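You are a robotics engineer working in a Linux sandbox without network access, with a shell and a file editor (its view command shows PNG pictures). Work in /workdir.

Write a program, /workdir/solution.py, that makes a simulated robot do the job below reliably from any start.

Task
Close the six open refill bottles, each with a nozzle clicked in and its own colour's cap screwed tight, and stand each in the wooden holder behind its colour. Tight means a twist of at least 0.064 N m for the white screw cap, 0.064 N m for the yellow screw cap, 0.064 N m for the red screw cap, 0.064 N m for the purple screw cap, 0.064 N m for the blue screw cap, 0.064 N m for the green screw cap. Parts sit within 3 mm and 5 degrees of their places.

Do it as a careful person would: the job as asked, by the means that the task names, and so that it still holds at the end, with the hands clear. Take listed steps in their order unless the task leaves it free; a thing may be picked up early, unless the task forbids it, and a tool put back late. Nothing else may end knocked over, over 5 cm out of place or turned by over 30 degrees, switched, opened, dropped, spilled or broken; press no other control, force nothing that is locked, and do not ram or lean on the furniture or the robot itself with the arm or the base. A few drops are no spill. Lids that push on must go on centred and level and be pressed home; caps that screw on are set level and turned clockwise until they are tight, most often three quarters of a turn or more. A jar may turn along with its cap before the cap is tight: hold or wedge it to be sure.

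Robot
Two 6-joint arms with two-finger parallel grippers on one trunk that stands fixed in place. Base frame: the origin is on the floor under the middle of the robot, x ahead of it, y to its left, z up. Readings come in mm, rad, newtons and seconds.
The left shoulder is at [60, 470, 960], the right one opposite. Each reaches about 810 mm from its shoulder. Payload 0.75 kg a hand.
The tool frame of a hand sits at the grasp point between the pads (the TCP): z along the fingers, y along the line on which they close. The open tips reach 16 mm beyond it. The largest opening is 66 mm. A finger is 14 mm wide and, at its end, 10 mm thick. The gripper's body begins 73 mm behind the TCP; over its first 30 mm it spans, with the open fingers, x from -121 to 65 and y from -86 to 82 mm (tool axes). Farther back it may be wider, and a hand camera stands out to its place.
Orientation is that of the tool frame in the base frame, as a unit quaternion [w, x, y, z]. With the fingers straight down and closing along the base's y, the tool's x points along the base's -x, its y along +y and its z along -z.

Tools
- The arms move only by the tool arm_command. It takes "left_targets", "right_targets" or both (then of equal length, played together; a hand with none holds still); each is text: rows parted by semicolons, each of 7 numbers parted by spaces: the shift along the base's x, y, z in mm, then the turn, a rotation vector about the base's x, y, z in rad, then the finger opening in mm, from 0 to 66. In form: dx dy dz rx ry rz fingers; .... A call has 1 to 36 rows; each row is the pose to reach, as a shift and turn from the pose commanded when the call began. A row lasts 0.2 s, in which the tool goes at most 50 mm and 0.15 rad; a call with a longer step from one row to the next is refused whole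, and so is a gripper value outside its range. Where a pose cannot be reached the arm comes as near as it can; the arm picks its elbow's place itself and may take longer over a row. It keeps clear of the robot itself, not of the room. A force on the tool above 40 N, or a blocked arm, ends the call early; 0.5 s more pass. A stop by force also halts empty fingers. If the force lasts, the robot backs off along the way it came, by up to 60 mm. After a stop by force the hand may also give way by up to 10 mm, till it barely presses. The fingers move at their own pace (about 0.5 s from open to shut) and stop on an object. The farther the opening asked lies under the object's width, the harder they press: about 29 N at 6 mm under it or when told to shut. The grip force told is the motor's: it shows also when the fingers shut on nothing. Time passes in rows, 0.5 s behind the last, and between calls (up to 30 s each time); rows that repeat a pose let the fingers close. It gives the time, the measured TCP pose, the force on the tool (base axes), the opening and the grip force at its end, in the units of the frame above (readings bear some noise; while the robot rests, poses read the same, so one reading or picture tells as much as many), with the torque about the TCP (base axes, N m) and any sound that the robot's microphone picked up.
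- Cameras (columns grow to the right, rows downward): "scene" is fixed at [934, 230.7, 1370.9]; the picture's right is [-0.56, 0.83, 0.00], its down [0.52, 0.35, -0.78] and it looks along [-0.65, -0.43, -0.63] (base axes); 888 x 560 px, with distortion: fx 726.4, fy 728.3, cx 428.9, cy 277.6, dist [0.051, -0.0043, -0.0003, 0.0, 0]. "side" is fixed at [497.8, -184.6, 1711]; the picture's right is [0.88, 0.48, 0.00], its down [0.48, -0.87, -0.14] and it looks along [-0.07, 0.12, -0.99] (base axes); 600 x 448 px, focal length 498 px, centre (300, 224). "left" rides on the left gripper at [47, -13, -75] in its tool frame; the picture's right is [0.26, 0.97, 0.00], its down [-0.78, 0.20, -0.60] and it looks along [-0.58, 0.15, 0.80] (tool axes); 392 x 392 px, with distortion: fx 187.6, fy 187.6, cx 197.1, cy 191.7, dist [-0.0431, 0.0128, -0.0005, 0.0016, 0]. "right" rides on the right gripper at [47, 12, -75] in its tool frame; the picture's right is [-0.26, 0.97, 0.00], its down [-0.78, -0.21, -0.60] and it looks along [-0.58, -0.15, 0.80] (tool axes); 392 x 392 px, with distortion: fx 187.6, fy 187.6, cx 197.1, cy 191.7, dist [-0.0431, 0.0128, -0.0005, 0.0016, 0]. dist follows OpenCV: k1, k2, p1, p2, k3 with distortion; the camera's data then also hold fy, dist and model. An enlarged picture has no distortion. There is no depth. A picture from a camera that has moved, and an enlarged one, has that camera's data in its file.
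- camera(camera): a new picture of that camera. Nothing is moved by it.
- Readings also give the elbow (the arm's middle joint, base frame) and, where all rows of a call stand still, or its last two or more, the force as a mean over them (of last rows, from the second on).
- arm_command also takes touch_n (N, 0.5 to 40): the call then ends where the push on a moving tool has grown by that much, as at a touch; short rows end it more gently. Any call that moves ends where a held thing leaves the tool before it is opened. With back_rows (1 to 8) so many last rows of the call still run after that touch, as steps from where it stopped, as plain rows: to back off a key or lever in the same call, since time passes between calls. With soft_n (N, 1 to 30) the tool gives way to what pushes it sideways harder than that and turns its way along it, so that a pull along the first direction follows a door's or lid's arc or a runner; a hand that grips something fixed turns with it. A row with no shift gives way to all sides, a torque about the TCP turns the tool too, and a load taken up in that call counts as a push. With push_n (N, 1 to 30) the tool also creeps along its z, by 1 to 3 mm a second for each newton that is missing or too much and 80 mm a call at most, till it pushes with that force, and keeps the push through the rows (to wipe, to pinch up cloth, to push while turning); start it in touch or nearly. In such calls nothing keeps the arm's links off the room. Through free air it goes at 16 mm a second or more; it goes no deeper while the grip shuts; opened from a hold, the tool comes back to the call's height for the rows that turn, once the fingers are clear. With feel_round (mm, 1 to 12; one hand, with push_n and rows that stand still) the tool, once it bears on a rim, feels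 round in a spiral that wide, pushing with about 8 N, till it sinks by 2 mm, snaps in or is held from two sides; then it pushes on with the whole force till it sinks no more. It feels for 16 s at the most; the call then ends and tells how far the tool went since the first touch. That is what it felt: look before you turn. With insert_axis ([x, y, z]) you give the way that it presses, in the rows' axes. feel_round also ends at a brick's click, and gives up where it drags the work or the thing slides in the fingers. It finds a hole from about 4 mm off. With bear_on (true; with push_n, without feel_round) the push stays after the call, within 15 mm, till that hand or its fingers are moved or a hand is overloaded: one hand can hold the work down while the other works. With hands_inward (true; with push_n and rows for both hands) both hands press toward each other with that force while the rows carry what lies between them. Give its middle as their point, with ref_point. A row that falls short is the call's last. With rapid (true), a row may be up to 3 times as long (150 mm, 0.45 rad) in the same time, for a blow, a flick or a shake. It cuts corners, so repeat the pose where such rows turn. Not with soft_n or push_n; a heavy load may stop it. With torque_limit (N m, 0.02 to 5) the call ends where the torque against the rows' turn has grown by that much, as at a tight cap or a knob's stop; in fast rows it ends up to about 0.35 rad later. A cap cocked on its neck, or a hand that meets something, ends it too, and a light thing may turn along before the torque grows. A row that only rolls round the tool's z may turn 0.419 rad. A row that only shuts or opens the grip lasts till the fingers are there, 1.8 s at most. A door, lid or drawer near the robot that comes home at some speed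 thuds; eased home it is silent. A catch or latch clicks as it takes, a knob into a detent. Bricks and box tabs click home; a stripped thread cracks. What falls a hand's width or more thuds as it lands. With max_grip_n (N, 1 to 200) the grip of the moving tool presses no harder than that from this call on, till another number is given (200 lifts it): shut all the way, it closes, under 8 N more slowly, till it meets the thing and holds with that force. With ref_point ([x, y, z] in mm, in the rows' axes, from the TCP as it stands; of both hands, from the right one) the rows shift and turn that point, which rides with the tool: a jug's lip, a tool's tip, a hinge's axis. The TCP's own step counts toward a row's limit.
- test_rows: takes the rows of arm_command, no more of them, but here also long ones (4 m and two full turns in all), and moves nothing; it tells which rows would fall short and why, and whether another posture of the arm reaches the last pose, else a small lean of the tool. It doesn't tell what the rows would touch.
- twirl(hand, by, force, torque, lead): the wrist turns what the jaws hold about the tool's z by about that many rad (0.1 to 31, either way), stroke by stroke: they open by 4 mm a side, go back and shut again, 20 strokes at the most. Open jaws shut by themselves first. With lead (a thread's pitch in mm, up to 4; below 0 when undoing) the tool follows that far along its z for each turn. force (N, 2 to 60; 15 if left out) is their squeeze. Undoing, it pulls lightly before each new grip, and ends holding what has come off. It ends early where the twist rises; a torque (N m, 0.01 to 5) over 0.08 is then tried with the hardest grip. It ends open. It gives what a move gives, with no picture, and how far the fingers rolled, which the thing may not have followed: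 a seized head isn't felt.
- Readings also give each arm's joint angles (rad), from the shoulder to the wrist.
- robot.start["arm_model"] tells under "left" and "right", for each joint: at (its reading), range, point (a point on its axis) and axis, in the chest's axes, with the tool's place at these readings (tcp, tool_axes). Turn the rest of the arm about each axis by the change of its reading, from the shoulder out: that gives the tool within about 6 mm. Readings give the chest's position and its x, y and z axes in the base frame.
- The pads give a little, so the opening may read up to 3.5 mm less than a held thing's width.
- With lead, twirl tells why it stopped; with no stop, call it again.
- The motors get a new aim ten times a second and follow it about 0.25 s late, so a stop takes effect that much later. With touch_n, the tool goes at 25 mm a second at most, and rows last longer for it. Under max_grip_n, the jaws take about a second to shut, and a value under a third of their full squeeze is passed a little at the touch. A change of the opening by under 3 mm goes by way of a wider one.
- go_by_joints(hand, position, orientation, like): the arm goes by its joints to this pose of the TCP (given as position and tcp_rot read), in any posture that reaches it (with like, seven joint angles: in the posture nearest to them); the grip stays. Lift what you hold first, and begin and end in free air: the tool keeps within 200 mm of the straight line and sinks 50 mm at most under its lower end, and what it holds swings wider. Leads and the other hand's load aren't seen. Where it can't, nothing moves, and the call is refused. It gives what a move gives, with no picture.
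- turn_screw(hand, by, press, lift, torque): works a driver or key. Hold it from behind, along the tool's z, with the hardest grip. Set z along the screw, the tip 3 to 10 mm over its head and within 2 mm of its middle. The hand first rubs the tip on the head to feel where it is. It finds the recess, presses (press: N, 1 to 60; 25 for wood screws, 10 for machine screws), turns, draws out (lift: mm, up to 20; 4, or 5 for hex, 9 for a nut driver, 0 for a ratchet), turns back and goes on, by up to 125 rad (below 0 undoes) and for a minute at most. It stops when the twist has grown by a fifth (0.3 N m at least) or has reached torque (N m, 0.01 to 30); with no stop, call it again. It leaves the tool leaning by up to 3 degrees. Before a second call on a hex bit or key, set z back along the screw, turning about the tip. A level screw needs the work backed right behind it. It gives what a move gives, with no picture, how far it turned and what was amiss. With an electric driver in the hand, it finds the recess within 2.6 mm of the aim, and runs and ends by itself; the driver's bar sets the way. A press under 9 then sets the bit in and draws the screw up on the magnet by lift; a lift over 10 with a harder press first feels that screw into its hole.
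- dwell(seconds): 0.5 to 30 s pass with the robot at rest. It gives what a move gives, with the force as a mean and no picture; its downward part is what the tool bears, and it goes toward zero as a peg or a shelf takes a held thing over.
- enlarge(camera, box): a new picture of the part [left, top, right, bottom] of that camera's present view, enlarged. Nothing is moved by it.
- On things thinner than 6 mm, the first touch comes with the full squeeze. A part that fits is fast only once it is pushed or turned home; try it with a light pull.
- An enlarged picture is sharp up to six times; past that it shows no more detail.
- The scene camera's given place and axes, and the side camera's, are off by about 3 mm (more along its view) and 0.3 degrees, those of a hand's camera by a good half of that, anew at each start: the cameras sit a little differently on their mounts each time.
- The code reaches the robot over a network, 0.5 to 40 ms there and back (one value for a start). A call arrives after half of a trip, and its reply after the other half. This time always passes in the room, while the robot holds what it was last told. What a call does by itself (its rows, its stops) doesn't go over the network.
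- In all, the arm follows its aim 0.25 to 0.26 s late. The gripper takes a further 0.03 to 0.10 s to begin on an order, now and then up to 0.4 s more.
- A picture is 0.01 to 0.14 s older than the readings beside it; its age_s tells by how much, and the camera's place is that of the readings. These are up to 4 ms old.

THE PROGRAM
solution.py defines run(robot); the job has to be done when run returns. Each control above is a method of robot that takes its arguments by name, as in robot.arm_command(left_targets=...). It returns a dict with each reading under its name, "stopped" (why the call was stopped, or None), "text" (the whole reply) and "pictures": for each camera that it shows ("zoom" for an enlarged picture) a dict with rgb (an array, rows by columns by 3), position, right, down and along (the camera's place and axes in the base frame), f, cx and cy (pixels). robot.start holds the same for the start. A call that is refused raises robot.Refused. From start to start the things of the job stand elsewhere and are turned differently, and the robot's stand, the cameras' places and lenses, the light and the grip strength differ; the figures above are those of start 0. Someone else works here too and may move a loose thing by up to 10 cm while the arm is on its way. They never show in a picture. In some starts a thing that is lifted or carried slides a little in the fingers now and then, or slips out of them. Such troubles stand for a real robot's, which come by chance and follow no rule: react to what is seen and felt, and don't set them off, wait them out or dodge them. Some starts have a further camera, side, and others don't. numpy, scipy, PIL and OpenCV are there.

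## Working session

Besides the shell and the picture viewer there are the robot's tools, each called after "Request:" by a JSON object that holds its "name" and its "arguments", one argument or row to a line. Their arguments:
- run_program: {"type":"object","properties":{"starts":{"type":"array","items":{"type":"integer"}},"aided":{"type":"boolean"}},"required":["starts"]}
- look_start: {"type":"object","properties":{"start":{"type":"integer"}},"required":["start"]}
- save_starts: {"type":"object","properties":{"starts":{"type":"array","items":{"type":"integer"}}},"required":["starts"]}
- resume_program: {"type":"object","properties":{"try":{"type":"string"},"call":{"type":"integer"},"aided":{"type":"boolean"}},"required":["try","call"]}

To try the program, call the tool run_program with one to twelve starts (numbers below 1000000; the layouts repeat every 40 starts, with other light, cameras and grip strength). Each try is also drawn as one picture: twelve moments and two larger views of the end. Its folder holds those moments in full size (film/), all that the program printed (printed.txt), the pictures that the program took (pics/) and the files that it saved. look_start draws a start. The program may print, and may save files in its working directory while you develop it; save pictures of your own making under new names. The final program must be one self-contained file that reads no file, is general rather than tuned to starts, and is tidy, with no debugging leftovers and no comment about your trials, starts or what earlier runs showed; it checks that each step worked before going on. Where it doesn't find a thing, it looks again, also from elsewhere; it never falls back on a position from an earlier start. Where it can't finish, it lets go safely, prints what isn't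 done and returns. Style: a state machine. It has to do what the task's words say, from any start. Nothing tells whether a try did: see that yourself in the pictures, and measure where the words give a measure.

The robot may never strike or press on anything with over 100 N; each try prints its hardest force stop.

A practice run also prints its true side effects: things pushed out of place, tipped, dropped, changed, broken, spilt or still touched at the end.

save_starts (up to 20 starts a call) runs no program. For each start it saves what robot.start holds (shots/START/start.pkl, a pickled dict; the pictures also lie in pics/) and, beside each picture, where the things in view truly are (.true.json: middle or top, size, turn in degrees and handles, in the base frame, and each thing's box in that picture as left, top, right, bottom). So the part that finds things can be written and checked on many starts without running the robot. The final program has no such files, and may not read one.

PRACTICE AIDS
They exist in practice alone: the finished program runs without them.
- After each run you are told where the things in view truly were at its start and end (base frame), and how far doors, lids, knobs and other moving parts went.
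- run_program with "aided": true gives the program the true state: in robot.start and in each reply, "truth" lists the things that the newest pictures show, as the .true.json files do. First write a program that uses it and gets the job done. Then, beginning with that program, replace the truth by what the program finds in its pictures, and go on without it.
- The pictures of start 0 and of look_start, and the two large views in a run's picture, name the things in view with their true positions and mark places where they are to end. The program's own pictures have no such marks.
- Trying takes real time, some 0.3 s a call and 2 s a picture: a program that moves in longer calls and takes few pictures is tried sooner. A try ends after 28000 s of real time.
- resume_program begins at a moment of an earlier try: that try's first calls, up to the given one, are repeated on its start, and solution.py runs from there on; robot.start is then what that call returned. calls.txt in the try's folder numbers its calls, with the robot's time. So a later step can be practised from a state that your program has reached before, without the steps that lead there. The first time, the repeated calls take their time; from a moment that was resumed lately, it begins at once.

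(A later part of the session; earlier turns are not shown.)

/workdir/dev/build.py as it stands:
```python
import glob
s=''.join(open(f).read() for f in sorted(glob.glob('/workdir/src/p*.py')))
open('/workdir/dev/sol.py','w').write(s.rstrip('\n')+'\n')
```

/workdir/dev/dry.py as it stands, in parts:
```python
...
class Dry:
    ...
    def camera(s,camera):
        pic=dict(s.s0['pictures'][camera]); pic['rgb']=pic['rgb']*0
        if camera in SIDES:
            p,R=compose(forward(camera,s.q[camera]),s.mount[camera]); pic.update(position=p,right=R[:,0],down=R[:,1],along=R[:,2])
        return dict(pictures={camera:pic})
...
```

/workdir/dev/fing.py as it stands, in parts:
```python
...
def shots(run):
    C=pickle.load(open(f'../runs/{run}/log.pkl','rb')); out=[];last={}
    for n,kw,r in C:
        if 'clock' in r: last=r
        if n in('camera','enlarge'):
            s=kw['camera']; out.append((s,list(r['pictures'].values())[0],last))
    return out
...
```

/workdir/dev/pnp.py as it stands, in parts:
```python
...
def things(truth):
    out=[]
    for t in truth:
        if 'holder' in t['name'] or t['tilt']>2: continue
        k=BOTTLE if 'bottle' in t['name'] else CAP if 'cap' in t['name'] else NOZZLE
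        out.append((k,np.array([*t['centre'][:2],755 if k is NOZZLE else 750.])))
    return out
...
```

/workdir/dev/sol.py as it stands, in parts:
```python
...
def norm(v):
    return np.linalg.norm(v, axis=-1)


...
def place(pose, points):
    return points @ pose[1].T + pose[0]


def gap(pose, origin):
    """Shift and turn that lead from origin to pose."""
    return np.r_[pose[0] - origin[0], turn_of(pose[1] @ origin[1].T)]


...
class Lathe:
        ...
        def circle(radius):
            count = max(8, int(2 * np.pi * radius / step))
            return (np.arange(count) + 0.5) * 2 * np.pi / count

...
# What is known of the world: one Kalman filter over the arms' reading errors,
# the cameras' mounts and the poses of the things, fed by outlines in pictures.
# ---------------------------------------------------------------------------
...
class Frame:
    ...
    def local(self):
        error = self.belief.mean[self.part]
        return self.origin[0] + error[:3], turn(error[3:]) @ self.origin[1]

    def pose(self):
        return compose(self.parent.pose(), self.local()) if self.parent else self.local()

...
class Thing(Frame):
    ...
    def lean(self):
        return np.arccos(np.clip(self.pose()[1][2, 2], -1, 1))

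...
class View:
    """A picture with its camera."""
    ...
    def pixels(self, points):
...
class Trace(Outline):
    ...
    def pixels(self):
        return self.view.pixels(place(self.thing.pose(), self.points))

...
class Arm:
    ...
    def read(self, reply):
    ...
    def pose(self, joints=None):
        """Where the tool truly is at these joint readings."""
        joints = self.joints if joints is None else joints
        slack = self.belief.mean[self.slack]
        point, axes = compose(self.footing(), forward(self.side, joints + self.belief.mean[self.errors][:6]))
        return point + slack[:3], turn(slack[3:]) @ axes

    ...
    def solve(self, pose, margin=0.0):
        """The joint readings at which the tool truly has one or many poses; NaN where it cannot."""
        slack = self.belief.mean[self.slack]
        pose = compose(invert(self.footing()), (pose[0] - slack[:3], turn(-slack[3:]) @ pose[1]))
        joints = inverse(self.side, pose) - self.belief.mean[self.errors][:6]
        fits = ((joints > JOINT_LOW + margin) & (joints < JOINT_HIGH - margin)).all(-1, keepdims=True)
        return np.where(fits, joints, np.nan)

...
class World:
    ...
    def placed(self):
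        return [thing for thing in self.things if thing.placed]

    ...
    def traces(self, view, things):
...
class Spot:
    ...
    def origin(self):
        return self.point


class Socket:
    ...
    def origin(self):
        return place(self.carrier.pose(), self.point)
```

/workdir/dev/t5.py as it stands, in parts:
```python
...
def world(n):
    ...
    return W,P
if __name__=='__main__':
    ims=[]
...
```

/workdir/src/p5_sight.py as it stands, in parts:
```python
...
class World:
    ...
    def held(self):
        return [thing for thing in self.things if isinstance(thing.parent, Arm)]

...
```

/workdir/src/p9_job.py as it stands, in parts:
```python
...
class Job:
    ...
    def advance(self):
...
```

```bash
cd /workdir && cat > dev/hz.py <<'EOF'
"""development harness: logs, checkpoints, replay"""
import sys,pickle,time,json,os,gzip,glob,traceback,copyreg
sys.path.insert(0,'/workdir/dev')
import sol
from sol import *
np.set_printoptions(precision=2,suppress=True,linewidth=220)
class Rec:
    def __init__(s,robot):
        s._r=robot; s.start=robot.start; s.Refused=robot.Refused; s.n=0; s.last=robot.start; s.f=open('log.pk','wb'); s.truth={}; s.note(robot.start)
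    def note(s,r):
        if 'truth' in r: s.tr=r['truth']
    def __getattr__(s,n):
        f=getattr(s._r,n)
        def g(**kw):
            s.n+=1
            try: r=f(**kw)
            except s.Refused as e:
                pickle.dump((s.n,n,kw,str(e)),s.f); s.f.flush(); T('REFUSED',e); raise
            q=dict(r)
            if 'pictures' in q: q['pictures']={k:{a:b for a,b in p.items() if a!='rgb'} for k,p in q['pictures'].items()}
            pickle.dump((s.n,n,kw,q),s.f); s.f.flush(); s.note(r)
            if 'clock' in r:
                s.last=r; x=extra(r)
                if x or r.get('stopped'): T('   !',s.n,r.get('stopped'),x)
            return r
        return g
def extra(r): return [l for l in r['text'].split('\n') if l.strip() and not l.startswith(('left_','right_','clock','chest')) and 'allow' not in l and not l.startswith('truth')][:3]
def calls(run):
    out={}
    with open(rundir(run)+'/log.pk','rb') as f:
        while True:
            try: c=pickle.load(f)
            except Exception: return out
            out[c[0]]=c
def rundir(run): return glob.glob('/workdir/runs/%03d_*'%run)[0]
def picture(run,c):
    r=dict(c[3]); r['pictures']={k:dict(p,rgb=cv2.imread(rundir(run)+'/pics/%03d_%s.png'%(c[0],k))[...,::-1].copy()) for k,p in r['pictures'].items()}
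    return r
class Done(BaseException): pass
class Replay:
    class Refused(Exception): pass
    def __init__(s,run,stop=1e9): s.run=run; s.c=calls(run); s.n=0; s.stop=stop; s.last={'clock':0}; s.tr=[]
    def __getattr__(s,n):
        def g(**kw):
            s.n+=1
            if s.n>s.stop or s.n not in s.c: raise Done()
            c=s.c[s.n]
            if c[1]!=n: print('DIVERGED at',s.n,n,'logged',c[1]); raise Done()
            if isinstance(c[3],str): raise s.Refused(c[3])
            r=picture(s.run,c) if c[3].get('pictures') else c[3]
            if 'truth' in r: s.tr=r['truth']
            if 'clock' in r: s.last=r
            return r
        return g
def _bare(d): v=View.__new__(View); v.__dict__.update(d); return v
class _P(pickle.Pickler):
    def persistent_id(s,o):
        if isinstance(o,(Rec,Replay)): return 'robot'
        if isinstance(o,(Lathe,Rack,Fitting)):
            for k,v in vars(sol).items():
                if v is o: return k
    def reducer_override(s,o):
        if isinstance(o,View): return _bare,({k:v for k,v in vars(o).items() if k not in('rgb','smooth','layers')},)
        return NotImplemented
class _U(pickle.Unpickler):
    def persistent_load(s,i): return s.robot if i=='robot' else getattr(sol,i)
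def save(job,robot):
    os.makedirs('ck',exist_ok=True); p='ck/%04d.gz'%robot.n
    if not os.path.exists(p):
        with gzip.open(p,'wb',1) as f: _P(f).dump(job)
def load(run,n,robot):
    u=_U(gzip.open(rundir(run)+'/ck/%04d.gz'%n)); u.robot=robot; robot.n=n; return u.load()
def cks(run): return sorted(int(os.path.basename(p)[:4]) for p in glob.glob(rundir(run)+'/ck/*.gz'))
OUT=[None]
def T(*a):
    if OUT[0]: print(*a,file=OUT[0],flush=True)
def tag(t): return (t.colour[0]+t.kind[0].upper()) if t.kind in('bottle','cap') else t.kind[0].upper()
def true_of(robot,t):
    """true centre minus believed centre, true tilt, true yaw"""
    c=[x for x in getattr(robot,'tr',[]) if t.kind in x['name'].split()[-1] and (t.kind in('nozzle','holder') or x['name'].startswith(t.colour))]
    if not c: return None
    mid=place(t.pose(),Z*{'bottle':35,'cap':20.1,'nozzle':15.3,'holder':12}[t.kind])
    x=min(c,key=lambda x:norm(np.array(x['centre'])-mid)); return np.array(x['centre'])-mid,x['tilt'],x['yaw']
def err(robot,t):
    e=true_of(robot,t) if 'tr' in vars(robot) else None
    return '' if e is None or (t.kind=='nozzle' and norm(e[0])>25) else '%s:[%.1f %.1f %.1f]t%d/%.0f'%(tag(t),*e[0],e[1],np.degrees(t.lean()))
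HOOK=[None]
def wrap(cls,name,before=None,after=None):
    f=getattr(cls,name)
    def g(s,*a,**k):
        if before: before(s,*a,**k)
        r=f(s,*a,**k)
        if after: after(s,r,*a,**k)
        return r
    g.__name__=name; setattr(cls,name,g)
def _obs(W,fits,view,things=None):
    cam=[k for k,c in W.cameras.items() if c is view.camera][0]
    T('    pic',W.robot.n,cam,'f%.0f'%view.focal[0],' '.join('%s%d%s'%(tag(t.thing),round(f*100),'' if t.share>.6 else '~') for t,f in fits.items()))
    if HOOK[0]: HOOK[0](W,view,fits)
wrap(World,'observe',after=_obs)
wrap(Hands,'peer',after=lambda s,r,arm,things,*a:T('   peer',*[err(s.world.robot,t) for t in things],*(['local',t.local()[0],np.degrees(t.local()[1][:2,2])] if (t:=things[0]).parent else [])))
def _bear(s,r,arm,thing,point,sink,force=None,roll=0,**k): T('   bear',s.world.robot.n,'F',force,'off',thing.pose()[0]-point,'lean %.1f'%np.degrees(thing.lean()),'f',arm.force,'mz',arm.moment[2],'w',arm.width,'q5 %.2f'%arm.joints[5])
wrap(Hands,'bear',after=_bear)
def _settle(s,r,pose,tol,**k): g=gap(s.pose(),pose); T('   settle',s.robot.n,g[:3],np.degrees(g[3:]),'fz',s.force[2])
wrap(Arm,'settle',after=_settle)
wrap(Arm,'grip',after=lambda s,r,o,**k:T('   grip',s.robot.n,o,'w',s.width,s.squeeze))
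wrap(Hands,'lower',after=lambda s,r,arm,thing,goal:T('   lowered',thing.pose()[0]-goal.origin(),'f',arm.force))
def _stroke(s,r,b,c,f):
    R=s.world.robot; a,k=(true_of(R,t) if 'tr' in vars(R) else None for t in(b,c))
    T('  stroke F',f,'twists',np.array(r),'h %.2f'%c.local()[0][2],'rel yaw',(k[2]-a[2])%360 if a and k else None)
wrap(Hands,'stroke',after=_stroke)
def _take(s,thing,st,*a): T('  take',thing,st.arm.side,'at',thing.pose()[0].round(),'tilt %.0f'%np.degrees(np.arccos(min(1,-st.pose[1][2,2]))),'q',st.arm.solve(st.pose),'cost %.1f'%st.cost)
wrap(Hands,'take',before=_take)
wrap(Hands,'put',before=lambda s,thing,goal:T('  put',thing,'to',goal.carrier,goal.origin().round()))
def report(job):
    R=job.robot; T('  world',' '.join((err(R,t) or tag(t))+('' if t.seen else '?')+'w%d'%len(t.witnesses) for t in job.world.things))
    for a in job.world.arms.values(): T('  arm',a.side,a.belief.mean[a.errors][:6]*1000,a.belief.mean[a.errors][6:9],'mount',a.belief.mean[a.camera.part][:3])
def drive(job,robot,until=None,ck=True):
    t0=time.time(); real=sol.__dict__.get('print',print)
    def both(*a): T('PRINT',*a); (print(robot.n,*a) if ck else None)
    sol.print=both
    try:
        while job.state:
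            name=job.state.__name__
            if ck: save(job,robot)
            if until and until(job): break
            if name!='choose': T('== %d %s %s t=%.0f real=%.0f cpu=%.0f'%(robot.n,name,job.step,robot.last['clock'],time.time()-t0,time.process_time()))
            job.advance()
            if name in('survey','search'): report(job)
    except Done: pass
    except Exception: T(traceback.format_exc()); raise
    T('END',robot.n,'real=%.0f cpu=%.0f'%(time.time()-t0,time.process_time()))
def make(resume=None,until=None,prep=None):
    def run(robot):
        robot=Rec(robot); OUT[0]=open('trace.txt','w')
        job=load(*resume,robot) if resume else Job(robot)
        if resume: job.state=getattr(job,job.state.__name__)
        if prep: prep(job)
        drive(job,robot,until)
    return run
def draw(W,view,s=2,fits=None):
    im=cv2.resize(view.rgb[...,::-1],None,fx=s,fy=s,interpolation=cv2.INTER_CUBIC)
    for t in (fits or {t:None for t in W.traces(view,W.placed())}):
        for u in t.pixels(): cv2.circle(im,tuple(np.round(((u+0.5)*s-0.5)*8).astype(int).tolist()),6,(255,0,255),-1,cv2.LINE_AA,3)
        if fits: cv2.putText(im,'%s%.0f'%(tag(t.thing),fits[t]*100),tuple((t.pixels().mean(0)*s).astype(int).tolist()),0,0.45,(0,255,255),1)
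    cv2.putText(im,str(W.robot.n),(4,16),0,0.6,(0,0,255),2)
    return im
def tile(ims,cols,out,scale=1):
    h=max(i.shape[0] for i in ims);w=max(i.shape[1] for i in ims);rows=(len(ims)+cols-1)//cols
    S=np.zeros((rows*h,cols*w,3),np.uint8)
    for k,i in enumerate(ims): S[k//cols*h:k//cols*h+i.shape[0],k%cols*w:k%cols*w+i.shape[1]]=i
    if scale!=1: S=cv2.resize(S,None,fx=scale,fy=scale,interpolation=cv2.INTER_AREA)
    cv2.imwrite(out,S,[cv2.IMWRITE_JPEG_QUALITY,90])
def replay(run,pics,verbose=False,height=560,cols=3):
    """draws the fits in the given pictures, replaying from the checkpoint before each"""
    ims=[]; OUT[0]=sys.stdout if verbose else None
    def hook(W,view,fits):
        if W.robot.n in want: shots[W.robot.n]=draw(W,view,height/view.size[1],fits)
    HOOK[0]=hook; groups={}; shots={}
    for p in pics: groups.setdefault(max(c for c in cks(run) if c<p),[]).append(p)
    for c,want in groups.items():
        R=Replay(run,max(want)); job=load(run,c,R); drive(job,R,ck=False)
    ims=[shots[k][:,max(0,(shots[k].shape[1]-height)//2):][:,:height] if len(shots)>2 else shots[k] for k in sorted(shots)]
    if ims: tile(ims,min(cols,len(ims)),'/workdir/view/a.jpg')
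    return job
if __name__=='__main__':
    replay(int(sys.argv[1]),[int(a) for a in sys.argv[2:] if a.isdigit()],'-v' in sys.argv,900 if '-b' in sys.argv else 520)
EOF
cat > solution.py <<'EOF'
import sys; sys.path.insert(0,'/workdir/dev')
from hz import *
run=make(until=lambda job: job.state.__name__.startswith('plan'))
EOF
cd dev && python3 build.py && python3 -c "import hz"; python3 -m pyflakes sol.py 2>&1 | head
```

```text
python3.13: No module named pyflakes
```

Request:
{"name": "run_program", "arguments": {
  "starts": [0,2],
  "aided": true
}}

```text
start 0: the program ran to its end; ended at 49 s after 28 calls; force stops 0; side effects: none; picture: runs/019_start0/film.png
truly, at the start (base frame, mm): wooden bottle holder middle [582.0, -60.0, 762.0], turned -92.0 degrees; white refill bottle middle [497.0, -163.0, 785.0], turned -93.0 degrees; yellow refill bottle middle [502.0, 71.0, 785.0], turned -84.0 degrees; red refill bottle middle [476.0, -318.0, 785.0], turned 101.0 degrees; purple refill bottle middle [496.0, -60.0, 785.0], turned -61.0 degrees; blue refill bottle middle [498.0, -242.0, 785.0], turned -79.0 degrees; green refill bottle middle [513.0, -115.0, 785.0], turned -66.0 degrees; dropper nozzle middle [553.0, -274.0, 770.0], turned -90.0 degrees; white screw cap middle [409.0, -42.0, 770.0], turned -102.0 degrees; dropper nozzle middle [553.0, -308.0, 770.0], turned -90.0 degrees; yellow screw cap middle [451.0, -249.0, 770.0], turned -81.0 degrees; dropper nozzle middle [553.0, -342.0, 770.0], turned -90.0 degrees; red screw cap middle [497.0, 5.0, 770.0], turned -166.0 degrees; dropper nozzle middle [587.0, -274.0, 770.0], turned -90.0 degrees; purple screw cap middle [401.0, -325.0, 770.0], turned -96.0 degrees; dropper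 nozzle middle [587.0, -308.0, 770.0], turned -90.0 degrees
truly, at the end (base frame, mm): wooden bottle holder middle [582.0, -60.0, 762.0], turned -92.0 degrees; white refill bottle middle [497.0, -163.0, 785.0], turned -93.0 degrees; yellow refill bottle middle [502.0, 71.0, 785.0], turned -84.0 degrees; red refill bottle middle [476.0, -318.0, 785.0], turned 101.0 degrees; purple refill bottle middle [496.0, -60.0, 785.0], turned -61.0 degrees; blue refill bottle middle [498.0, -242.0, 785.0], turned -79.0 degrees; green refill bottle middle [513.0, -115.0, 785.0], turned -66.0 degrees; dropper nozzle middle [553.0, -274.0, 770.0], turned -90.0 degrees; white screw cap middle [409.0, -42.0, 770.0], turned -102.0 degrees; dropper nozzle middle [553.0, -308.0, 770.0], turned -90.0 degrees; yellow screw cap middle [451.0, -249.0, 770.0], turned -81.0 degrees; dropper nozzle middle [553.0, -342.0, 770.0], turned -90.0 degrees; red screw cap middle [497.0, 5.0, 770.0], turned -166.0 degrees; dropper nozzle middle [587.0, -274.0, 770.0], turned -90.0 degrees; purple screw cap middle [401.0, -325.0, 770.0], turned -96.0 degrees; dropper nozzle middle [587.0, -308.0, 770.0], turned -90.0 degrees

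start 2: the program ran to its end; ended at 50 s after 28 calls; force stops 0; side effects: none; picture: runs/019_start2/film.png
truly, at the start (base frame, mm): wooden bottle holder middle [435.0, -97.0, 762.0], turned -92.0 degrees; white refill bottle middle [340.0, -162.0, 785.0], turned -101.0 degrees; yellow refill bottle middle [346.0, 0.0, 785.0], turned -85.0 degrees; red refill bottle middle [331.0, -308.0, 785.0], turned 19.0 degrees; purple refill bottle middle [371.0, -49.0, 785.0], turned -70.0 degrees; blue refill bottle middle [323.0, -237.0, 785.0], turned -82.0 degrees; green refill bottle middle [322.0, -112.0, 785.0], turned -102.0 degrees; dropper nozzle middle [403.0, -274.0, 770.0], turned -90.0 degrees; white screw cap middle [329.0, 69.0, 770.0], turned -123.0 degrees; dropper nozzle middle [403.0, -308.0, 770.0], turned -90.0 degrees; yellow screw cap middle [274.0, -241.0, 770.0], turned -93.0 degrees; dropper nozzle middle [403.0, -342.0, 770.0], turned -90.0 degrees; red screw cap middle [275.0, 39.0, 770.0], turned -98.0 degrees; dropper nozzle middle [437.0, -274.0, 770.0], turned -90.0 degrees; purple screw cap middle [356.0, -357.0, 770.0], turned -96.0 degrees; dropper nozzle middle [437.0, -308.0, 770.0], turned -90.0 degrees
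truly, at the end (base frame, mm): wooden bottle holder middle [435.0, -97.0, 762.0], turned -92.0 degrees; white refill bottle middle [340.0, -162.0, 785.0], turned -101.0 degrees; yellow refill bottle middle [346.0, 0.0, 785.0], turned -85.0 degrees; red refill bottle middle [331.0, -308.0, 785.0], turned 19.0 degrees; purple refill bottle middle [371.0, -49.0, 785.0], turned -70.0 degrees; blue refill bottle middle [323.0, -237.0, 785.0], turned -82.0 degrees; green refill bottle middle [322.0, -112.0, 785.0], turned -102.0 degrees; dropper nozzle middle [403.0, -274.0, 770.0], turned -90.0 degrees; white screw cap middle [329.0, 69.0, 770.0], turned -123.0 degrees; dropper nozzle middle [403.0, -308.0, 770.0], turned -90.0 degrees; yellow screw cap middle [274.0, -241.0, 770.0], turned -93.0 degrees; dropper nozzle middle [403.0, -342.0, 770.0], turned -90.0 degrees; red screw cap middle [275.0, 39.0, 770.0], turned -98.0 degrees; dropper nozzle middle [437.0, -274.0, 770.0], turned -90.0 degrees; purple screw cap middle [356.0, -357.0, 770.0], turned -96.0 degrees; dropper nozzle middle [437.0, -308.0, 770.0], turned -90.0 degrees
```

```bash
cd /workdir && sed -i "s#def rundir(run): return glob.glob('/workdir/runs/%03d_\*'%run)\[0\]#def rundir(run): return glob.glob('/workdir/runs/%03d_start%s'%(int(str(run).split('_')[0]),(str(run).split('_')+['*'])[1]))[0]#; s#replay(int(sys.argv\[1\]),#replay(sys.argv[1],#" dev/hz.py; cat runs/019_start0/trace.txt runs/019_start2/trace.txt | cut -c1-420
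```

```text
== 0 find_holder None t=0 real=0 cpu=1
    pic 3 scene f726 H65
== 3 survey None t=5 real=7 cpu=3
    pic 4 scene f1713 H81
    pic 4 scene f1713 H82 gB83 bB85 pB81 wB86 rC91 gC78 bC90 wC63
    pic 5 side f1616 H74 gB84 bB86~ pB86 wB83 rC87 gC82 bC78 wC70
    pic 6 scene f1882 H86~ gB79 bB87 pB84 wB88 gC76 bC86
    pic 6 scene f1882 H87~ rB83 gB79 bB87 pB84 wB87 yC81 gC76 bC87 pC80 N83 N75 N79 N73 N76 N72
    pic 7 side f1572 H71~ rB97 gB96~ bB83 wB83 yC98 gC79~ pC73 N81 N78 N85 N77 N74 N69
    pic 8 scene f1543 H86 gB80 pB83 wB88 rC91 yC88~ gC75 bC90 wC73
    pic 8 scene f1543 H86 yB88 gB80 pB83 wB88 rC92 yC88~ gC75 bC89 wC73
    pic 9 side f1642 H74~ yB91 pB78 rC90 bC92 wC74
    pic 11 left f188 H55 rB78~ yB85 gB67 bB62 pB76 wB71 rC100 yC100~ gC37~ bC91 wC90 N95 N100 N100 N85 N100 N95
    pic 12 left f537 H70 yB83 gB79 bB90~ pB88 wB81 rC93 gC72~ bC84 wC91 N100~ N98 N98 N100~ N95
    pic 14 left f188 H69~ yB81 gB54~ pB41~ bC94 wC88
    pic 15 left f466 H64~ yB95 pB59~
    pic 17 left f188 H65~ rB72 yB79 gB80 bB86 pB81 wB80 rC92 yC80 gC75 bC75 pC71 wC91 N100~ N94 N78 N85
    pic 18 left f573 rB89~ yB0~ gB77 bB87 pB76 wB78 rC90 yC82 gC93 bC89 pC74 wC83 N100~ N93 N90 N98
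    pic 21 right f188 H47 rB76 gB77 bB79 pB72 wB75 yC87 gC82 bC75~ pC75 wC93~ N88 N96 N100
    pic 22 right f464 H50 gB73 bB68 pB74 wB74 yC93 gC75 bC90
    pic 24 right f188 H57~ rB80 gB82 bB75 pB83 wB73 rC88 yC95 gC83 bC84 pC84 wC82~ N96 N100 N100 N91 N100 N92
    pic 25 right f467 rB82 gB89~ bB73 wB80 yC99 gC92 pC62~ N94 N94 N96 N92 N90 N88
    pic 27 right f188 H53 rB75 yB70 gB70 bB71 pB70 wB72 rC96 yC78 gC71 bC89 pC77~ wC59 N82 N86 N78 N88 N72 N73
    pic 28 right f500 H52 yB76 gB61 pB68 wB79 rC81 gC78 bC83 wC69
  world H:[0.6 -1.0 0.1]t0/0w5 rB:[-0.2 -0.8 -0.0]t0/0w4 yB:[0.6 -1.4 0.0]t0/0w5 gB:[0.5 -1.4 0.0]t0/0w5 bB:[0.8 -0.9 0.1]t0/0w5 pB:[0.4 -1.5 0.0]t0/0w5 wB:[0.6 -0.9 0.0]t0/0w6 rC:[0.4 -1.5 -0.1]t0/0w5 yC:[0.3 -0.7 -0.2]t0/0w5 gCw6 bCw5 pC:[0.1 -0.8 -0.1]t0/0w4 wC:[1.0 -1.3 -0.3]t0/0w5 Nw5 N:[0.4 -1.1 -1.1]t0/0w5 N:[0.4 -1.1 -1.1]t0/0w4 N:[0.4 -1.1 -1.1]t0/0w5 N:[0.4 -1.1 -1.1]t0/0w4 N:[0.5 -1.1 -1.1]t0/0w4
  arm left [ 10.23 -11.55  12.13 -86.2  -10.48  78.84] [ 5.13  7.   -2.63] mount [-1.11  1.07  0.31]
  arm right [ 14.17   3.38 -13.48  -1.28 -61.8    4.65] [-11.52  -4.25  -2.17] mount [ 0.87 -0.1   0.51]
END 28 real=67 cpu=20
== 0 find_holder None t=0 real=0 cpu=1
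    pic 3 scene f759 H64
== 3 survey None t=5 real=7 cpu=3
    pic 4 scene f2027 H79
    pic 4 scene f2027 H80 yB84 gB80 bB81 wB82 yC81~ gC79 bC89 N74
    pic 5 side f2294 H69 yB83 gB90 bB89 wB80 yC90 gC87 bC86 N80
    pic 5 side f2294 H70 yB85 gB90 bB91 pB92 wB80 yC93 gC86 bC86 N80
    pic 6 scene f1852 H77 gB77 bB78 pB83~ wB78 yC77~ gC84 N68
    pic 6 scene f1852 H77 rB82 gB77 bB78 pB83~ wB79 yC81~ gC84 pC68 N68 N82 N72 N72 N69 N75
    pic 7 side f2252 H70~ rB93 bB86 wB80 yC90 gC87 pC83 N72 N77 N81 N81 N83 N83
    pic 8 scene f2214 H81 yB80 gB81 pB84 wB78 gC78~ bC83
    pic 8 scene f2214 H82 yB81 gB80 pB85 wB78 rC69~ gC76~ bC83 wC75
    pic 9 side f2337 H81~ yB94 gB86 pB90 wB98~ rC83 bC82 wC86
    pic 11 left f188 H71 rB89~ yB75 gB68 bB75 pB72 wB73 rC88 bC74~ pC59 wC85 N100 N100 N95 N100 N95 N91
    pic 12 left f483 H69 yB91 gB84 bB78~ pB89 wB79 bC62~ pC68~ wC100~ N96 N95 N95~ N93~ N97
    pic 14 left f188 H77~ yB78 gB91~ bB93~ pB82~ wB83~ rC82 yC75~ gC94 bC85 wC82
    pic 15 left f468 H70~ yB93 gB95~ pB80~ rC85 bC85 wC90
    pic 17 left f188 H67~ rB86 yB83 gB83 bB84 pB81 wB79 rC90 yC74 gC81 bC92 pC61 wC79 N100~ N88~
    pic 18 left f539 H60~ rB84~ yB83 gB84 bB83 pB84 wB80 yC84 gC87 bC88 pC78 N100~ N100~ N100~
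    pic 21 right f188 H75 rB86 gB69~ bB87 pB58 wB75 yC81 gC58 pC83 N88 N92 N96
    pic 22 right f474 H67 rB93 gB77 bB90 pB72 wB83 yC87 gC73 N82 N88 N100~
    pic 24 right f188 H71~ rB93 gB88 bB81 pB88 wB75 yC96 gC81 bC81~ pC80 N100 N100 N100 N100 N100 N92
    pic 25 right f470 rB88 bB87 wB84 yC99 pC80 N89 N92 N94 N92 N92 N90
    pic 27 right f188 H70 rB85 yB76 gB76 bB78 pB87 wB80 rC100 yC83 bC90 pC100~ wC85 N97 N66 N73 N72 N76 N73
    pic 28 right f467 H74 yB76 gB84 bB86 pB79 wB77 rC96 yC81~ bC90 wC82~
  world H:[0.7 -0.3 0.1]t0/0w6 rB:[0.8 -0.3 0.0]t0/0w4 yB:[0.2 -0.0 0.0]t0/0w5 gB:[-0.1 -0.3 0.0]t0/0w6 bB:[0.2 -0.2 0.0]t0/0w4 pB:[0.3 -0.4 0.1]t0/0w7 wB:[0.4 -0.3 -0.0]t0/0w6 rC:[-0.3 -0.6 -0.1]t0/0w5 yC:[0.0 0.2 -0.2]t0/0w5 gCw5 bCw6 pC:[0.3 0.5 -0.1]t0/0w5 wC:[-0.3 -0.3 -0.1]t0/0w5 N:[0.5 0.1 -0.8]t0/0w4 N:[0.4 0.2 -0.8]t0/0w5 Nw4 N:[0.6 0.1 -0.8]t0/0w4 N:[0.7 0.1 -0.9]t0/0w5 N:[0.6 0.1 -0.9]t0/0w5
  arm left [-6.12 26.87  2.29 33.32 51.01 26.38] [ 9.69 -1.36  5.24] mount [ 1.15  0.68 -0.44]
  arm right [-23.31   0.01  -5.01  71.76 -20.6   -2.32] [-5.92 -5.24  0.08] mount [ 0.49  0.9  -0.03]
END 28 real=71 cpu=21
```

```bash
cd /workdir && cat > solution.py <<'EOF'
import sys; sys.path.insert(0,'/workdir/dev')
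from hz import *
run=make(until=lambda job: job.failures.total()>0)
EOF
```

```text
(no output)
```

Request:
{"name": "run_program", "arguments": {
  "starts": [0],
  "aided": true
}}

```text
start 0: the program ran to its end; ended at 82 s after 68 calls; force stops 0; side effects: rb red nozzle is still touched; picture: runs/020_start0/film.png
truly, at the start (base frame, mm): wooden bottle holder middle [582.0, -60.0, 762.0], turned -92.0 degrees; white refill bottle middle [497.0, -163.0, 785.0], turned -93.0 degrees; yellow refill bottle middle [502.0, 71.0, 785.0], turned -84.0 degrees; red refill bottle middle [476.0, -318.0, 785.0], turned 101.0 degrees; purple refill bottle middle [496.0, -60.0, 785.0], turned -61.0 degrees; blue refill bottle middle [498.0, -242.0, 785.0], turned -79.0 degrees; green refill bottle middle [513.0, -115.0, 785.0], turned -66.0 degrees; dropper nozzle middle [553.0, -274.0, 770.0], turned -90.0 degrees; white screw cap middle [409.0, -42.0, 770.0], turned -102.0 degrees; dropper nozzle middle [553.0, -308.0, 770.0], turned -90.0 degrees; yellow screw cap middle [451.0, -249.0, 770.0], turned -81.0 degrees; dropper nozzle middle [553.0, -342.0, 770.0], turned -90.0 degrees; red screw cap middle [497.0, 5.0, 770.0], turned -166.0 degrees; dropper nozzle middle [587.0, -274.0, 770.0], turned -90.0 degrees; purple screw cap middle [401.0, -325.0, 770.0], turned -96.0 degrees; dropper nozzle middle [587.0, -308.0, 770.0], turned -90.0 degrees
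truly, at the end (base frame, mm): wooden bottle holder middle [582.0, -60.0, 762.0], turned -92.0 degrees; white refill bottle middle [497.0, -163.0, 785.0], turned -93.0 degrees; yellow refill bottle middle [502.0, 70.0, 785.0], turned -85.0 degrees; red refill bottle middle [476.0, -318.0, 785.0], turned 101.0 degrees; purple refill bottle middle [496.0, -60.0, 785.0], turned -61.0 degrees; blue refill bottle middle [498.0, -242.0, 785.0], turned -79.0 degrees; green refill bottle middle [513.0, -115.0, 785.0], turned -66.0 degrees; dropper nozzle middle [553.0, -274.0, 770.0], turned -90.0 degrees; white screw cap middle [409.0, -42.0, 770.0], turned -102.0 degrees; dropper nozzle middle [552.0, -308.0, 770.0], turned -91.0 degrees; yellow screw cap middle [451.0, -249.0, 770.0], turned -81.0 degrees; dropper nozzle middle [500.0, 70.0, 833.0], turned -126.0 degrees; red screw cap middle [497.0, 5.0, 770.0], turned -166.0 degrees; dropper nozzle middle [587.0, -274.0, 770.0], turned -90.0 degrees; purple screw cap middle [401.0, -325.0, 770.0], turned -96.0 degrees; dropper nozzle middle [586.0, -308.0, 770.0], turned -90.0 degrees
68 Trouble: the nozzle does not go in.
```

```bash
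cd /workdir && sed -n '/plan_nozzle/,$p' runs/020_start0/trace.txt | cut -c1-200; cd dev; python3 hz.py 020 54 57 58
```

```text
== 28 plan_nozzle ('yellow', 'nozzle') t=47 real=61 cpu=20
== 28 take ('yellow', 'nozzle') t=47 real=63 cpu=21
  take nozzle right at [ 553. -341.  756.] tilt 40 q [-0.    0.72  1.61  0.98  0.89 -1.94] cost 4.9
    pic 30 right f188 rB74 gB83~ bB71 wB83~ yC30~ gC82 bC75 wC39 N81 N89 N80 N87 N94 N83
    pic 31 scene f2230 H87~ rB84 bB84 wB89~ yC80 pC77 N85 N79 N81 N77 N77 N75
    pic 33 right f611 N77 N81 N84 N73 N77 N53~
   peer N:[0.2 -0.9 -1.1]t0/0
   settle 36 [-0.53 -0.46 -1.09] [-0.24  0.23 -0.18] fz -3.1
    pic 37 right f581 H34~ N84 N66 N75 N71 N87~
   peer N:[0.2 -0.8 -1.0]t0/0
   settle 39 [ 0.09 -0.1  -1.06] [-0.04  0.1   0.26] fz 0.4
   grip 40 0 w 10.6 28.9
== 40 deliver ('yellow', 'nozzle') t=60 real=77 cpu=23
  put nozzle to yellow bottle [501.  72. 813.]
    pic 42 right f529 H86~ N73 N66 N71~
   peer N:[0.4 0.2 -0.6]t0/3 local [13.31 -0.26 23.14] [-39.18  -0.67]
    pic 44 right f188 H56~ yB75 N60
    pic 45 scene f1766 H91~ yB88 gB80 pB83 wB98~ rC92 gC79 bC92 wC69 N53~
   settle 47 [ 1.05 -0.38 -1.91] [-0.   -0.1  -0.07] fz -1.8
    pic 48 right f348 H73~ yB75 N64
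    pic 49 scene f3524 yB88 rC79 wC17~ N38~
    pic 50 side f2990 yB100~
   peer N:[-0.7 -1.8 0.6]t5/0 yB:[0.7 -1.2 -0.0]t0/0 local [12.78 -0.38 24.87] [-40.48  -1.19]
   settle 52 [-0.38 -0.76  0.77] [-0.12 -0.01 -0.11] fz 0.1
    pic 53 right f350 H70~ yB71 N63
    pic 54 scene f3542 yB92 rC81 wC6~ N44~
   peer N:[-0.3 -1.2 -0.0]t5/0 yB:[0.7 -1.2 -0.0]t0/0 local [12.8  -0.37 24.86] [-40.51  -1.24]
   settle 59 [ 0.19 -1.44 -1.69] [-0.11  0.17 -0.25] fz -2.6
   bear 61 F None off [ 1.75 -0.56  6.34] lean 0.4 f [-3.2 -4.9  3. ] mz 0.08 w 10.6 q5 0.64
   bear 62 F None off [ 1.62 -0.5   6.34] lean 0.4 f [-1.  -2.8  3.2] mz 0.01 w 10.6 q5 0.64
   bear 63 F None off [1.55 0.61 6.3 ] lean 0.4 f [0.  0.2 2.8] mz -0.07 w 10.6 q5 0.64
   bear 64 F None off [-0.06 -1.45  5.55] lean 0.3 f [-1.6 -3.7  4.2] mz 0.05 w 10.6 q5 0.63
   bear 65 F None off [ 1.76 -0.26  5.54] lean 0.2 f [-1.2 -2.7  2.8] mz 0.06 w 10.6 q5 0.63
   bear 66 F None off [-0.43  0.13  5.5 ] lean 0.2 f [-1.3 -1.9  4.5] mz 0.0 w 10.6 q5 0.64
   bear 67 F None off [ 0.34 -1.98  5.43] lean 0.3 f [-2.8 -3.7  3.9] mz 0.04 w 10.6 q5 0.63
   bear 68 F None off [0.49 0.16 5.33] lean 0.4 f [-3.3 -4.6  3.6] mz 0.01 w 10.6 q5 0.63
PRINT Trouble: the nozzle does not go in.
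END 68 real=122 cpu=26[ WARN:0@0.379] global loadsave.cpp:275 findDecoder imread_('/workdir/runs/020_start0/pics/042_zoom.png'): can't open/read file: check file path/integrity
Traceback (most recent call last):
  File "/workdir/dev/hz.py", line 167, in <module>
    replay(sys.argv[1],[int(a) for a in sys.argv[2:] if a.isdigit()],'-v' in sys.argv,900 if '-b' in sys.argv else 520)
    ~~~~~~^^^^^^^^^^^^^^^^^^^^^^^^^^^^^^^^^^^^^^^^^^^^^^^^^^^^^^^^^^^^^^^^^^^^^^^^^^^^^^^^^^^^^^^^^^^^^^^^^^^^^^^^^^^^^
  File "/workdir/dev/hz.py", line 162, in replay
    R=Replay(run,max(want)); job=load(run,c,R); drive(job,R,ck=False)
                                                ~~~~~^^^^^^^^^^^^^^^^
  File "/workdir/dev/hz.py", line 128, in drive
    job.advance()
    ~~~~~~~~~~~^^
  File "/workdir/dev/sol.py", line 1734, in advance
    self.state = self.state()
                 ~~~~~~~~~~^^
  File "/workdir/dev/sol.py", line 1898, in deliver
    clicked = self.hands.put(thing, goal)
  File "/workdir/dev/hz.py", line 92, in g
    r=f(s,*a,**k)
  File "/workdir/dev/hz.py", line 92, in g
    r=f(s,*a,**k)
  File "/workdir/dev/sol.py", line 1601, in put
    self.bring(arm, thing, goal)
    ~~~~~~~~~~^^^^^^^^^^^^^^^^^^
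  File "/workdir/dev/sol.py", line 1615, in bring
    self.peer(arm, [thing])
    ~~~~~~~~~^^^^^^^^^^^^^^
  File "/workdir/dev/hz.py", line 92, in g
    r=f(s,*a,**k)
  File "/workdir/dev/hz.py", line 92, in g
    r=f(s,*a,**k)
  File "/workdir/dev/sol.py", line 1554, in peer
    shown = self.world.study_closely([arm.side, *others], things, radius)
  File "/workdir/dev/sol.py", line 948, in study_closely
    shown |= self.study(self.picture(name, np.mean([thing.middle() for thing in things], 0), radius))
                        ~~~~~~~~~~~~^^^^^^^^^^^^^^^^^^^^^^^^^^^^^^^^^^^^^^^^^^^^^^^^^^^^^^^^^^^^^^^^
  File "/workdir/dev/sol.py", line 855, in picture
    picture = self.robot.enlarge(camera=name, box=box)["pictures"]["zoom"]
              ~~~~~~~~~~~~~~~~~~^^^^^^^^^^^^^^^^^^^^^^
  File "/workdir/dev/hz.py", line 50, in g
    r=picture(s.run,c) if c[3].get('pictures') else c[3]
      ~~~~~~~^^^^^^^^^
  File "/workdir/dev/hz.py", line 37, in picture
    r=dict(c[3]); r['pictures']={k:dict(p,rgb=cv2.imread(rundir(run)+'/pics/%03d_%s.png'%(c[0],k))[...,::-1].copy()) for k,p in r['pictures'].items()}
                                              ~~~~~~~~~~~~~~~~~~~~~~~~~~~~~~~~~~~~~~~~~~~~~~~~~~~~^^^^^^^^^^
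TypeError: 'NoneType' object is not subscriptable
```

```bash
cd /workdir && ls runs/020_start0/pics/*.png | xargs -n1 basename | tr '\n' ' '; wc -l dev/sol.py
```

```text
000_left.png 000_right.png 000_scene.png 000_side.png 004_scene.png 005_zoom.png 006_zoom.png 007_zoom.png 009_zoom.png 010_zoom.png 011_zoom.png 014_left.png 015_zoom.png 017_left.png 018_zoom.png 021_left.png 022_zoom.png 026_right.png 027_zoom.png 030_right.png 031_zoom.png 034_right.png 035_zoom.png 037_right.png 038_zoom.png 041_zoom.png 045_zoom.png 051_zoom.png 054_right.png 055_zoom.png 058_zoom.png 059_zoom.png 060_zoom.png 063_zoom.png 064_zoom.png 1953 dev/sol.py
```

```bash
cd /workdir/dev && python3 - <<'EOF'
s=open('hz.py').read()
s=s.replace('''def picture(run,c):
    r=dict(c[3]); r['pictures']={k:dict(p,rgb=cv2.imread(rundir(run)+'/pics/%03d_%s.png'%(c[0],k))[...,::-1].copy()) for k,p in r['pictures'].items()}
''','''_FILES={}
def picfile(run,n):
    if run not in _FILES:
        fs=sorted((f for f in glob.glob(rundir(run)+'/pics/*.png') if int(os.path.basename(f).split('_')[0])),key=lambda f:int(os.path.basename(f).split('_')[0]))
        ns=[k for k,c in calls(run).items() if c[1] in('camera','enlarge') and not isinstance(c[3],str)]
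        _FILES[run]=dict(zip(ns[::-1],fs[::-1]))
    return _FILES[run][n]
def picture(run,c):
    r=dict(c[3]); r['pictures']={k:dict(p,rgb=cv2.imread(picfile(run,c[0]))[...,::-1].copy()) for k,p in r['pictures'].items()}
''')
open('hz.py','w').write(s)
EOF
python3 hz.py 020 37 42 48 49 53 54
```

```text
(no output)
```

View /workdir/view/a.jpg

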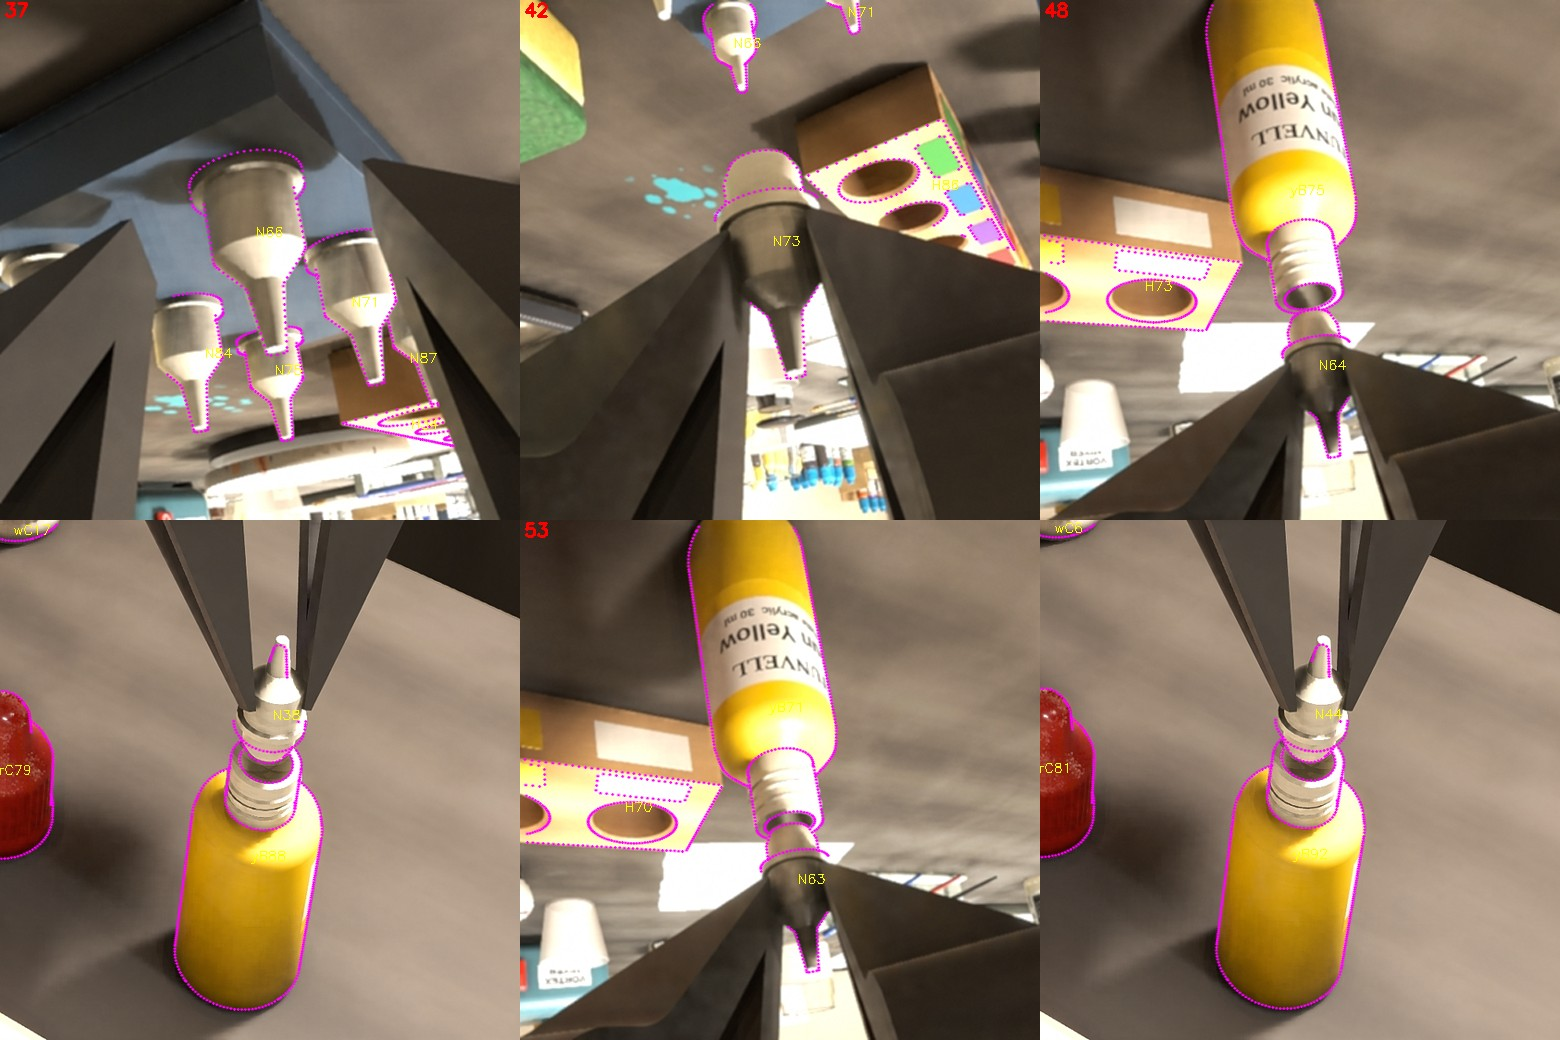

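```bash
cd /workdir/dev && cat > inhand.py <<'EOF'
"""python3 inhand.py run n1 n2 ...: hand zooms warped to one virtual camera"""
from hz import *
run=sys.argv[1]; C=calls(run); ims=[]
for n in map(int,sys.argv[2:]):
    r=picture(run,C[n]); p=list(r['pictures'].values())[0]
    f=1500; c=np.array([0.0,0.13]); u,v=np.meshgrid(np.arange(520)-260,np.arange(700)-350)
    ims.append(cv2.remap(p['rgb'][...,::-1],((u/f+c[0])*p['f']+p['cx']-.5).astype('f'),((v/f+c[1])*p.get('fy',p['f'])+p['cy']-.5).astype('f'),cv2.INTER_CUBIC))
    for k in range(0,700,50): ims[-1][k,::6]=(0,0,255)
    for k in range(0,520,50): ims[-1][::6,k]=(0,0,255)
tile(ims,len(ims),'../view/a.jpg')
EOF
python3 inhand.py 020 42 48 53; python3 -c "
from hz import *
C=calls('020')
for n in (37,42,44,48,53):
    print(n,[ (t['centre'],t['tilt'],t['yaw'],t.get('size')) for t in C[n][3]['truth'] if 'nozzle' in t['name'] and (t['centre'][2]>775 or n==37)][:2])
print(C[37][3]['truth'][-1])
"
```

```text
37 [([553.0, -274.0, 770.0], 0, -90.0, [15.0, 15.0, 31.0]), ([553.0, -308.0, 770.0], 0, -90.0, [15.0, 15.0, 31.0])]
42 [([553.0, -342.0, 871.0], 0, -90.0, [15.0, 15.0, 31.0])]
44 [([500.0, 74.0, 869.0], 3, -126.0, [15.0, 15.0, 31.0])]
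48 [([501.0, 70.0, 841.0], 5, -126.0, [15.0, 15.0, 31.0])]
53 [([500.0, 70.0, 838.0], 5, -126.0, [15.0, 15.0, 31.0])]
{'name': 'dropper nozzle', 'centre': [587.0, -308.0, 770.0], 'size': [15.0, 15.0, 31.0], 'yaw': -90.0, 'tilt': 0, 'foot_top_z': [755.0, 786.0]}
```

View /workdir/view/a.jpg

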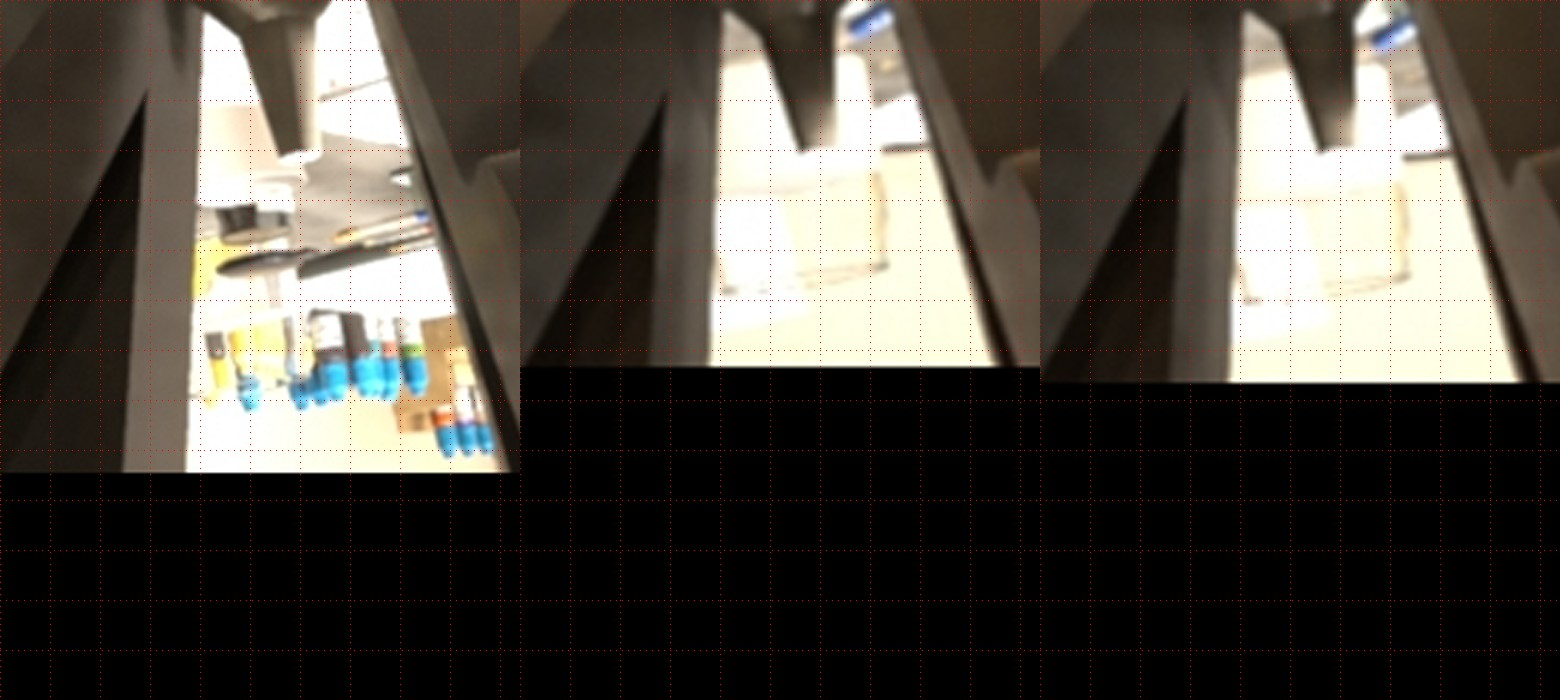

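```bash
cd /workdir/dev && sed -i 's/c=np.array(\[0.0,0.13\])/c=np.array([0.0,-0.2])/' inhand.py && python3 inhand.py 020 42 48 53 && python3 - <<'EOF'
from hz import *
R=Replay('020',60); job=load('020',40,R)
def hook(W,v,fits):
    t=W.held()[0]; a=t.parent; s=np.sqrt(np.diag(W.belief.cov)[t.part])
    print(W.robot.n,'local',t.local()[0],np.degrees(t.local()[1][:2,2]),'sig',s[:3],np.degrees(s[3:]),'tool tilt %.1f'%np.degrees(np.arccos(-a.pose()[1][2,2])),'axis',np.degrees(t.pose()[1][:2,2]),'slack',W.belief.mean[a.slack][:3],np.degrees(W.belief.mean[a.slack][3:]),[len(k.points) for k in fits if k.thing is t])
t=job.world.held()[0]; print(t.local()[0],np.degrees(t.local()[1][:2,2]),np.degrees(t.pose()[1][:2,2]), 'tool tilt %.1f'%np.degrees(np.arccos(-t.parent.pose()[1][2,2])))
HOOK[0]=hook; drive(job,R,ck=False)
EOF
```

```text
[12.89  0.   23.58] [-36.61   0.  ] [-0.02  0.01] tool tilt 39.7
42 local [13.31 -0.26 23.14] [-39.18  -0.67] sig [0.51 0.26 1.02] [0.73 1.64 0.84] tool tilt 39.9 axis [1.72 2.83] slack [0.29 0.17 0.48] [-0.02 -0.1  -0.01] [92]
44 local [12.95 -0.29 24.  ] [-40.03  -1.08] sig [0.64 0.26 1.34] [0.88 2.34 0.95] tool tilt 42.9 axis [0.99 1.1 ] slack [0.12 0.09 0.23] [-0.04 -0.03  0.02] [60]
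45 local [12.8  -0.41 24.72] [-40.49  -0.99] sig [0.48 0.26 0.8 ] [0.86 1.02 0.9 ] tool tilt 42.9 axis [1.49 1.53] slack [ 0.23 -0.01  0.12] [ 0.   -0.02  0.04] [66]
48 local [12.78 -0.38 24.87] [-40.48  -1.19] sig [0.4  0.25 0.76] [0.85 0.86 0.87] tool tilt 45.1 axis [-0.04 -0.16] slack [0.19 0.06 0.27] [-0.02 -0.01  0.03] [94]
49 local [12.78 -0.38 24.87] [-40.48  -1.19] sig [0.4  0.25 0.75] [0.85 0.85 0.87] tool tilt 45.1 axis [-0.04 -0.16] slack [0.19 0.05 0.28] [-0.02 -0.01  0.03] [78]
50 local [12.78 -0.38 24.87] [-40.48  -1.19] sig [0.4  0.25 0.75] [0.85 0.85 0.87] tool tilt 45.1 axis [-0.04 -0.16] slack [0.19 0.05 0.28] [-0.02 -0.01  0.03] []
53 local [12.8  -0.37 24.86] [-40.51  -1.24] sig [0.38 0.25 0.75] [0.84 0.77 0.86] tool tilt 44.9 axis [0.07 0.09] slack [0.14 0.08 0.25] [-0.03  0.    0.03] [94]
54 local [12.8  -0.37 24.86] [-40.51  -1.24] sig [0.38 0.25 0.75] [0.84 0.77 0.86] tool tilt 44.9 axis [0.07 0.09] slack [0.14 0.07 0.26] [-0.03  0.    0.03] [78]
```

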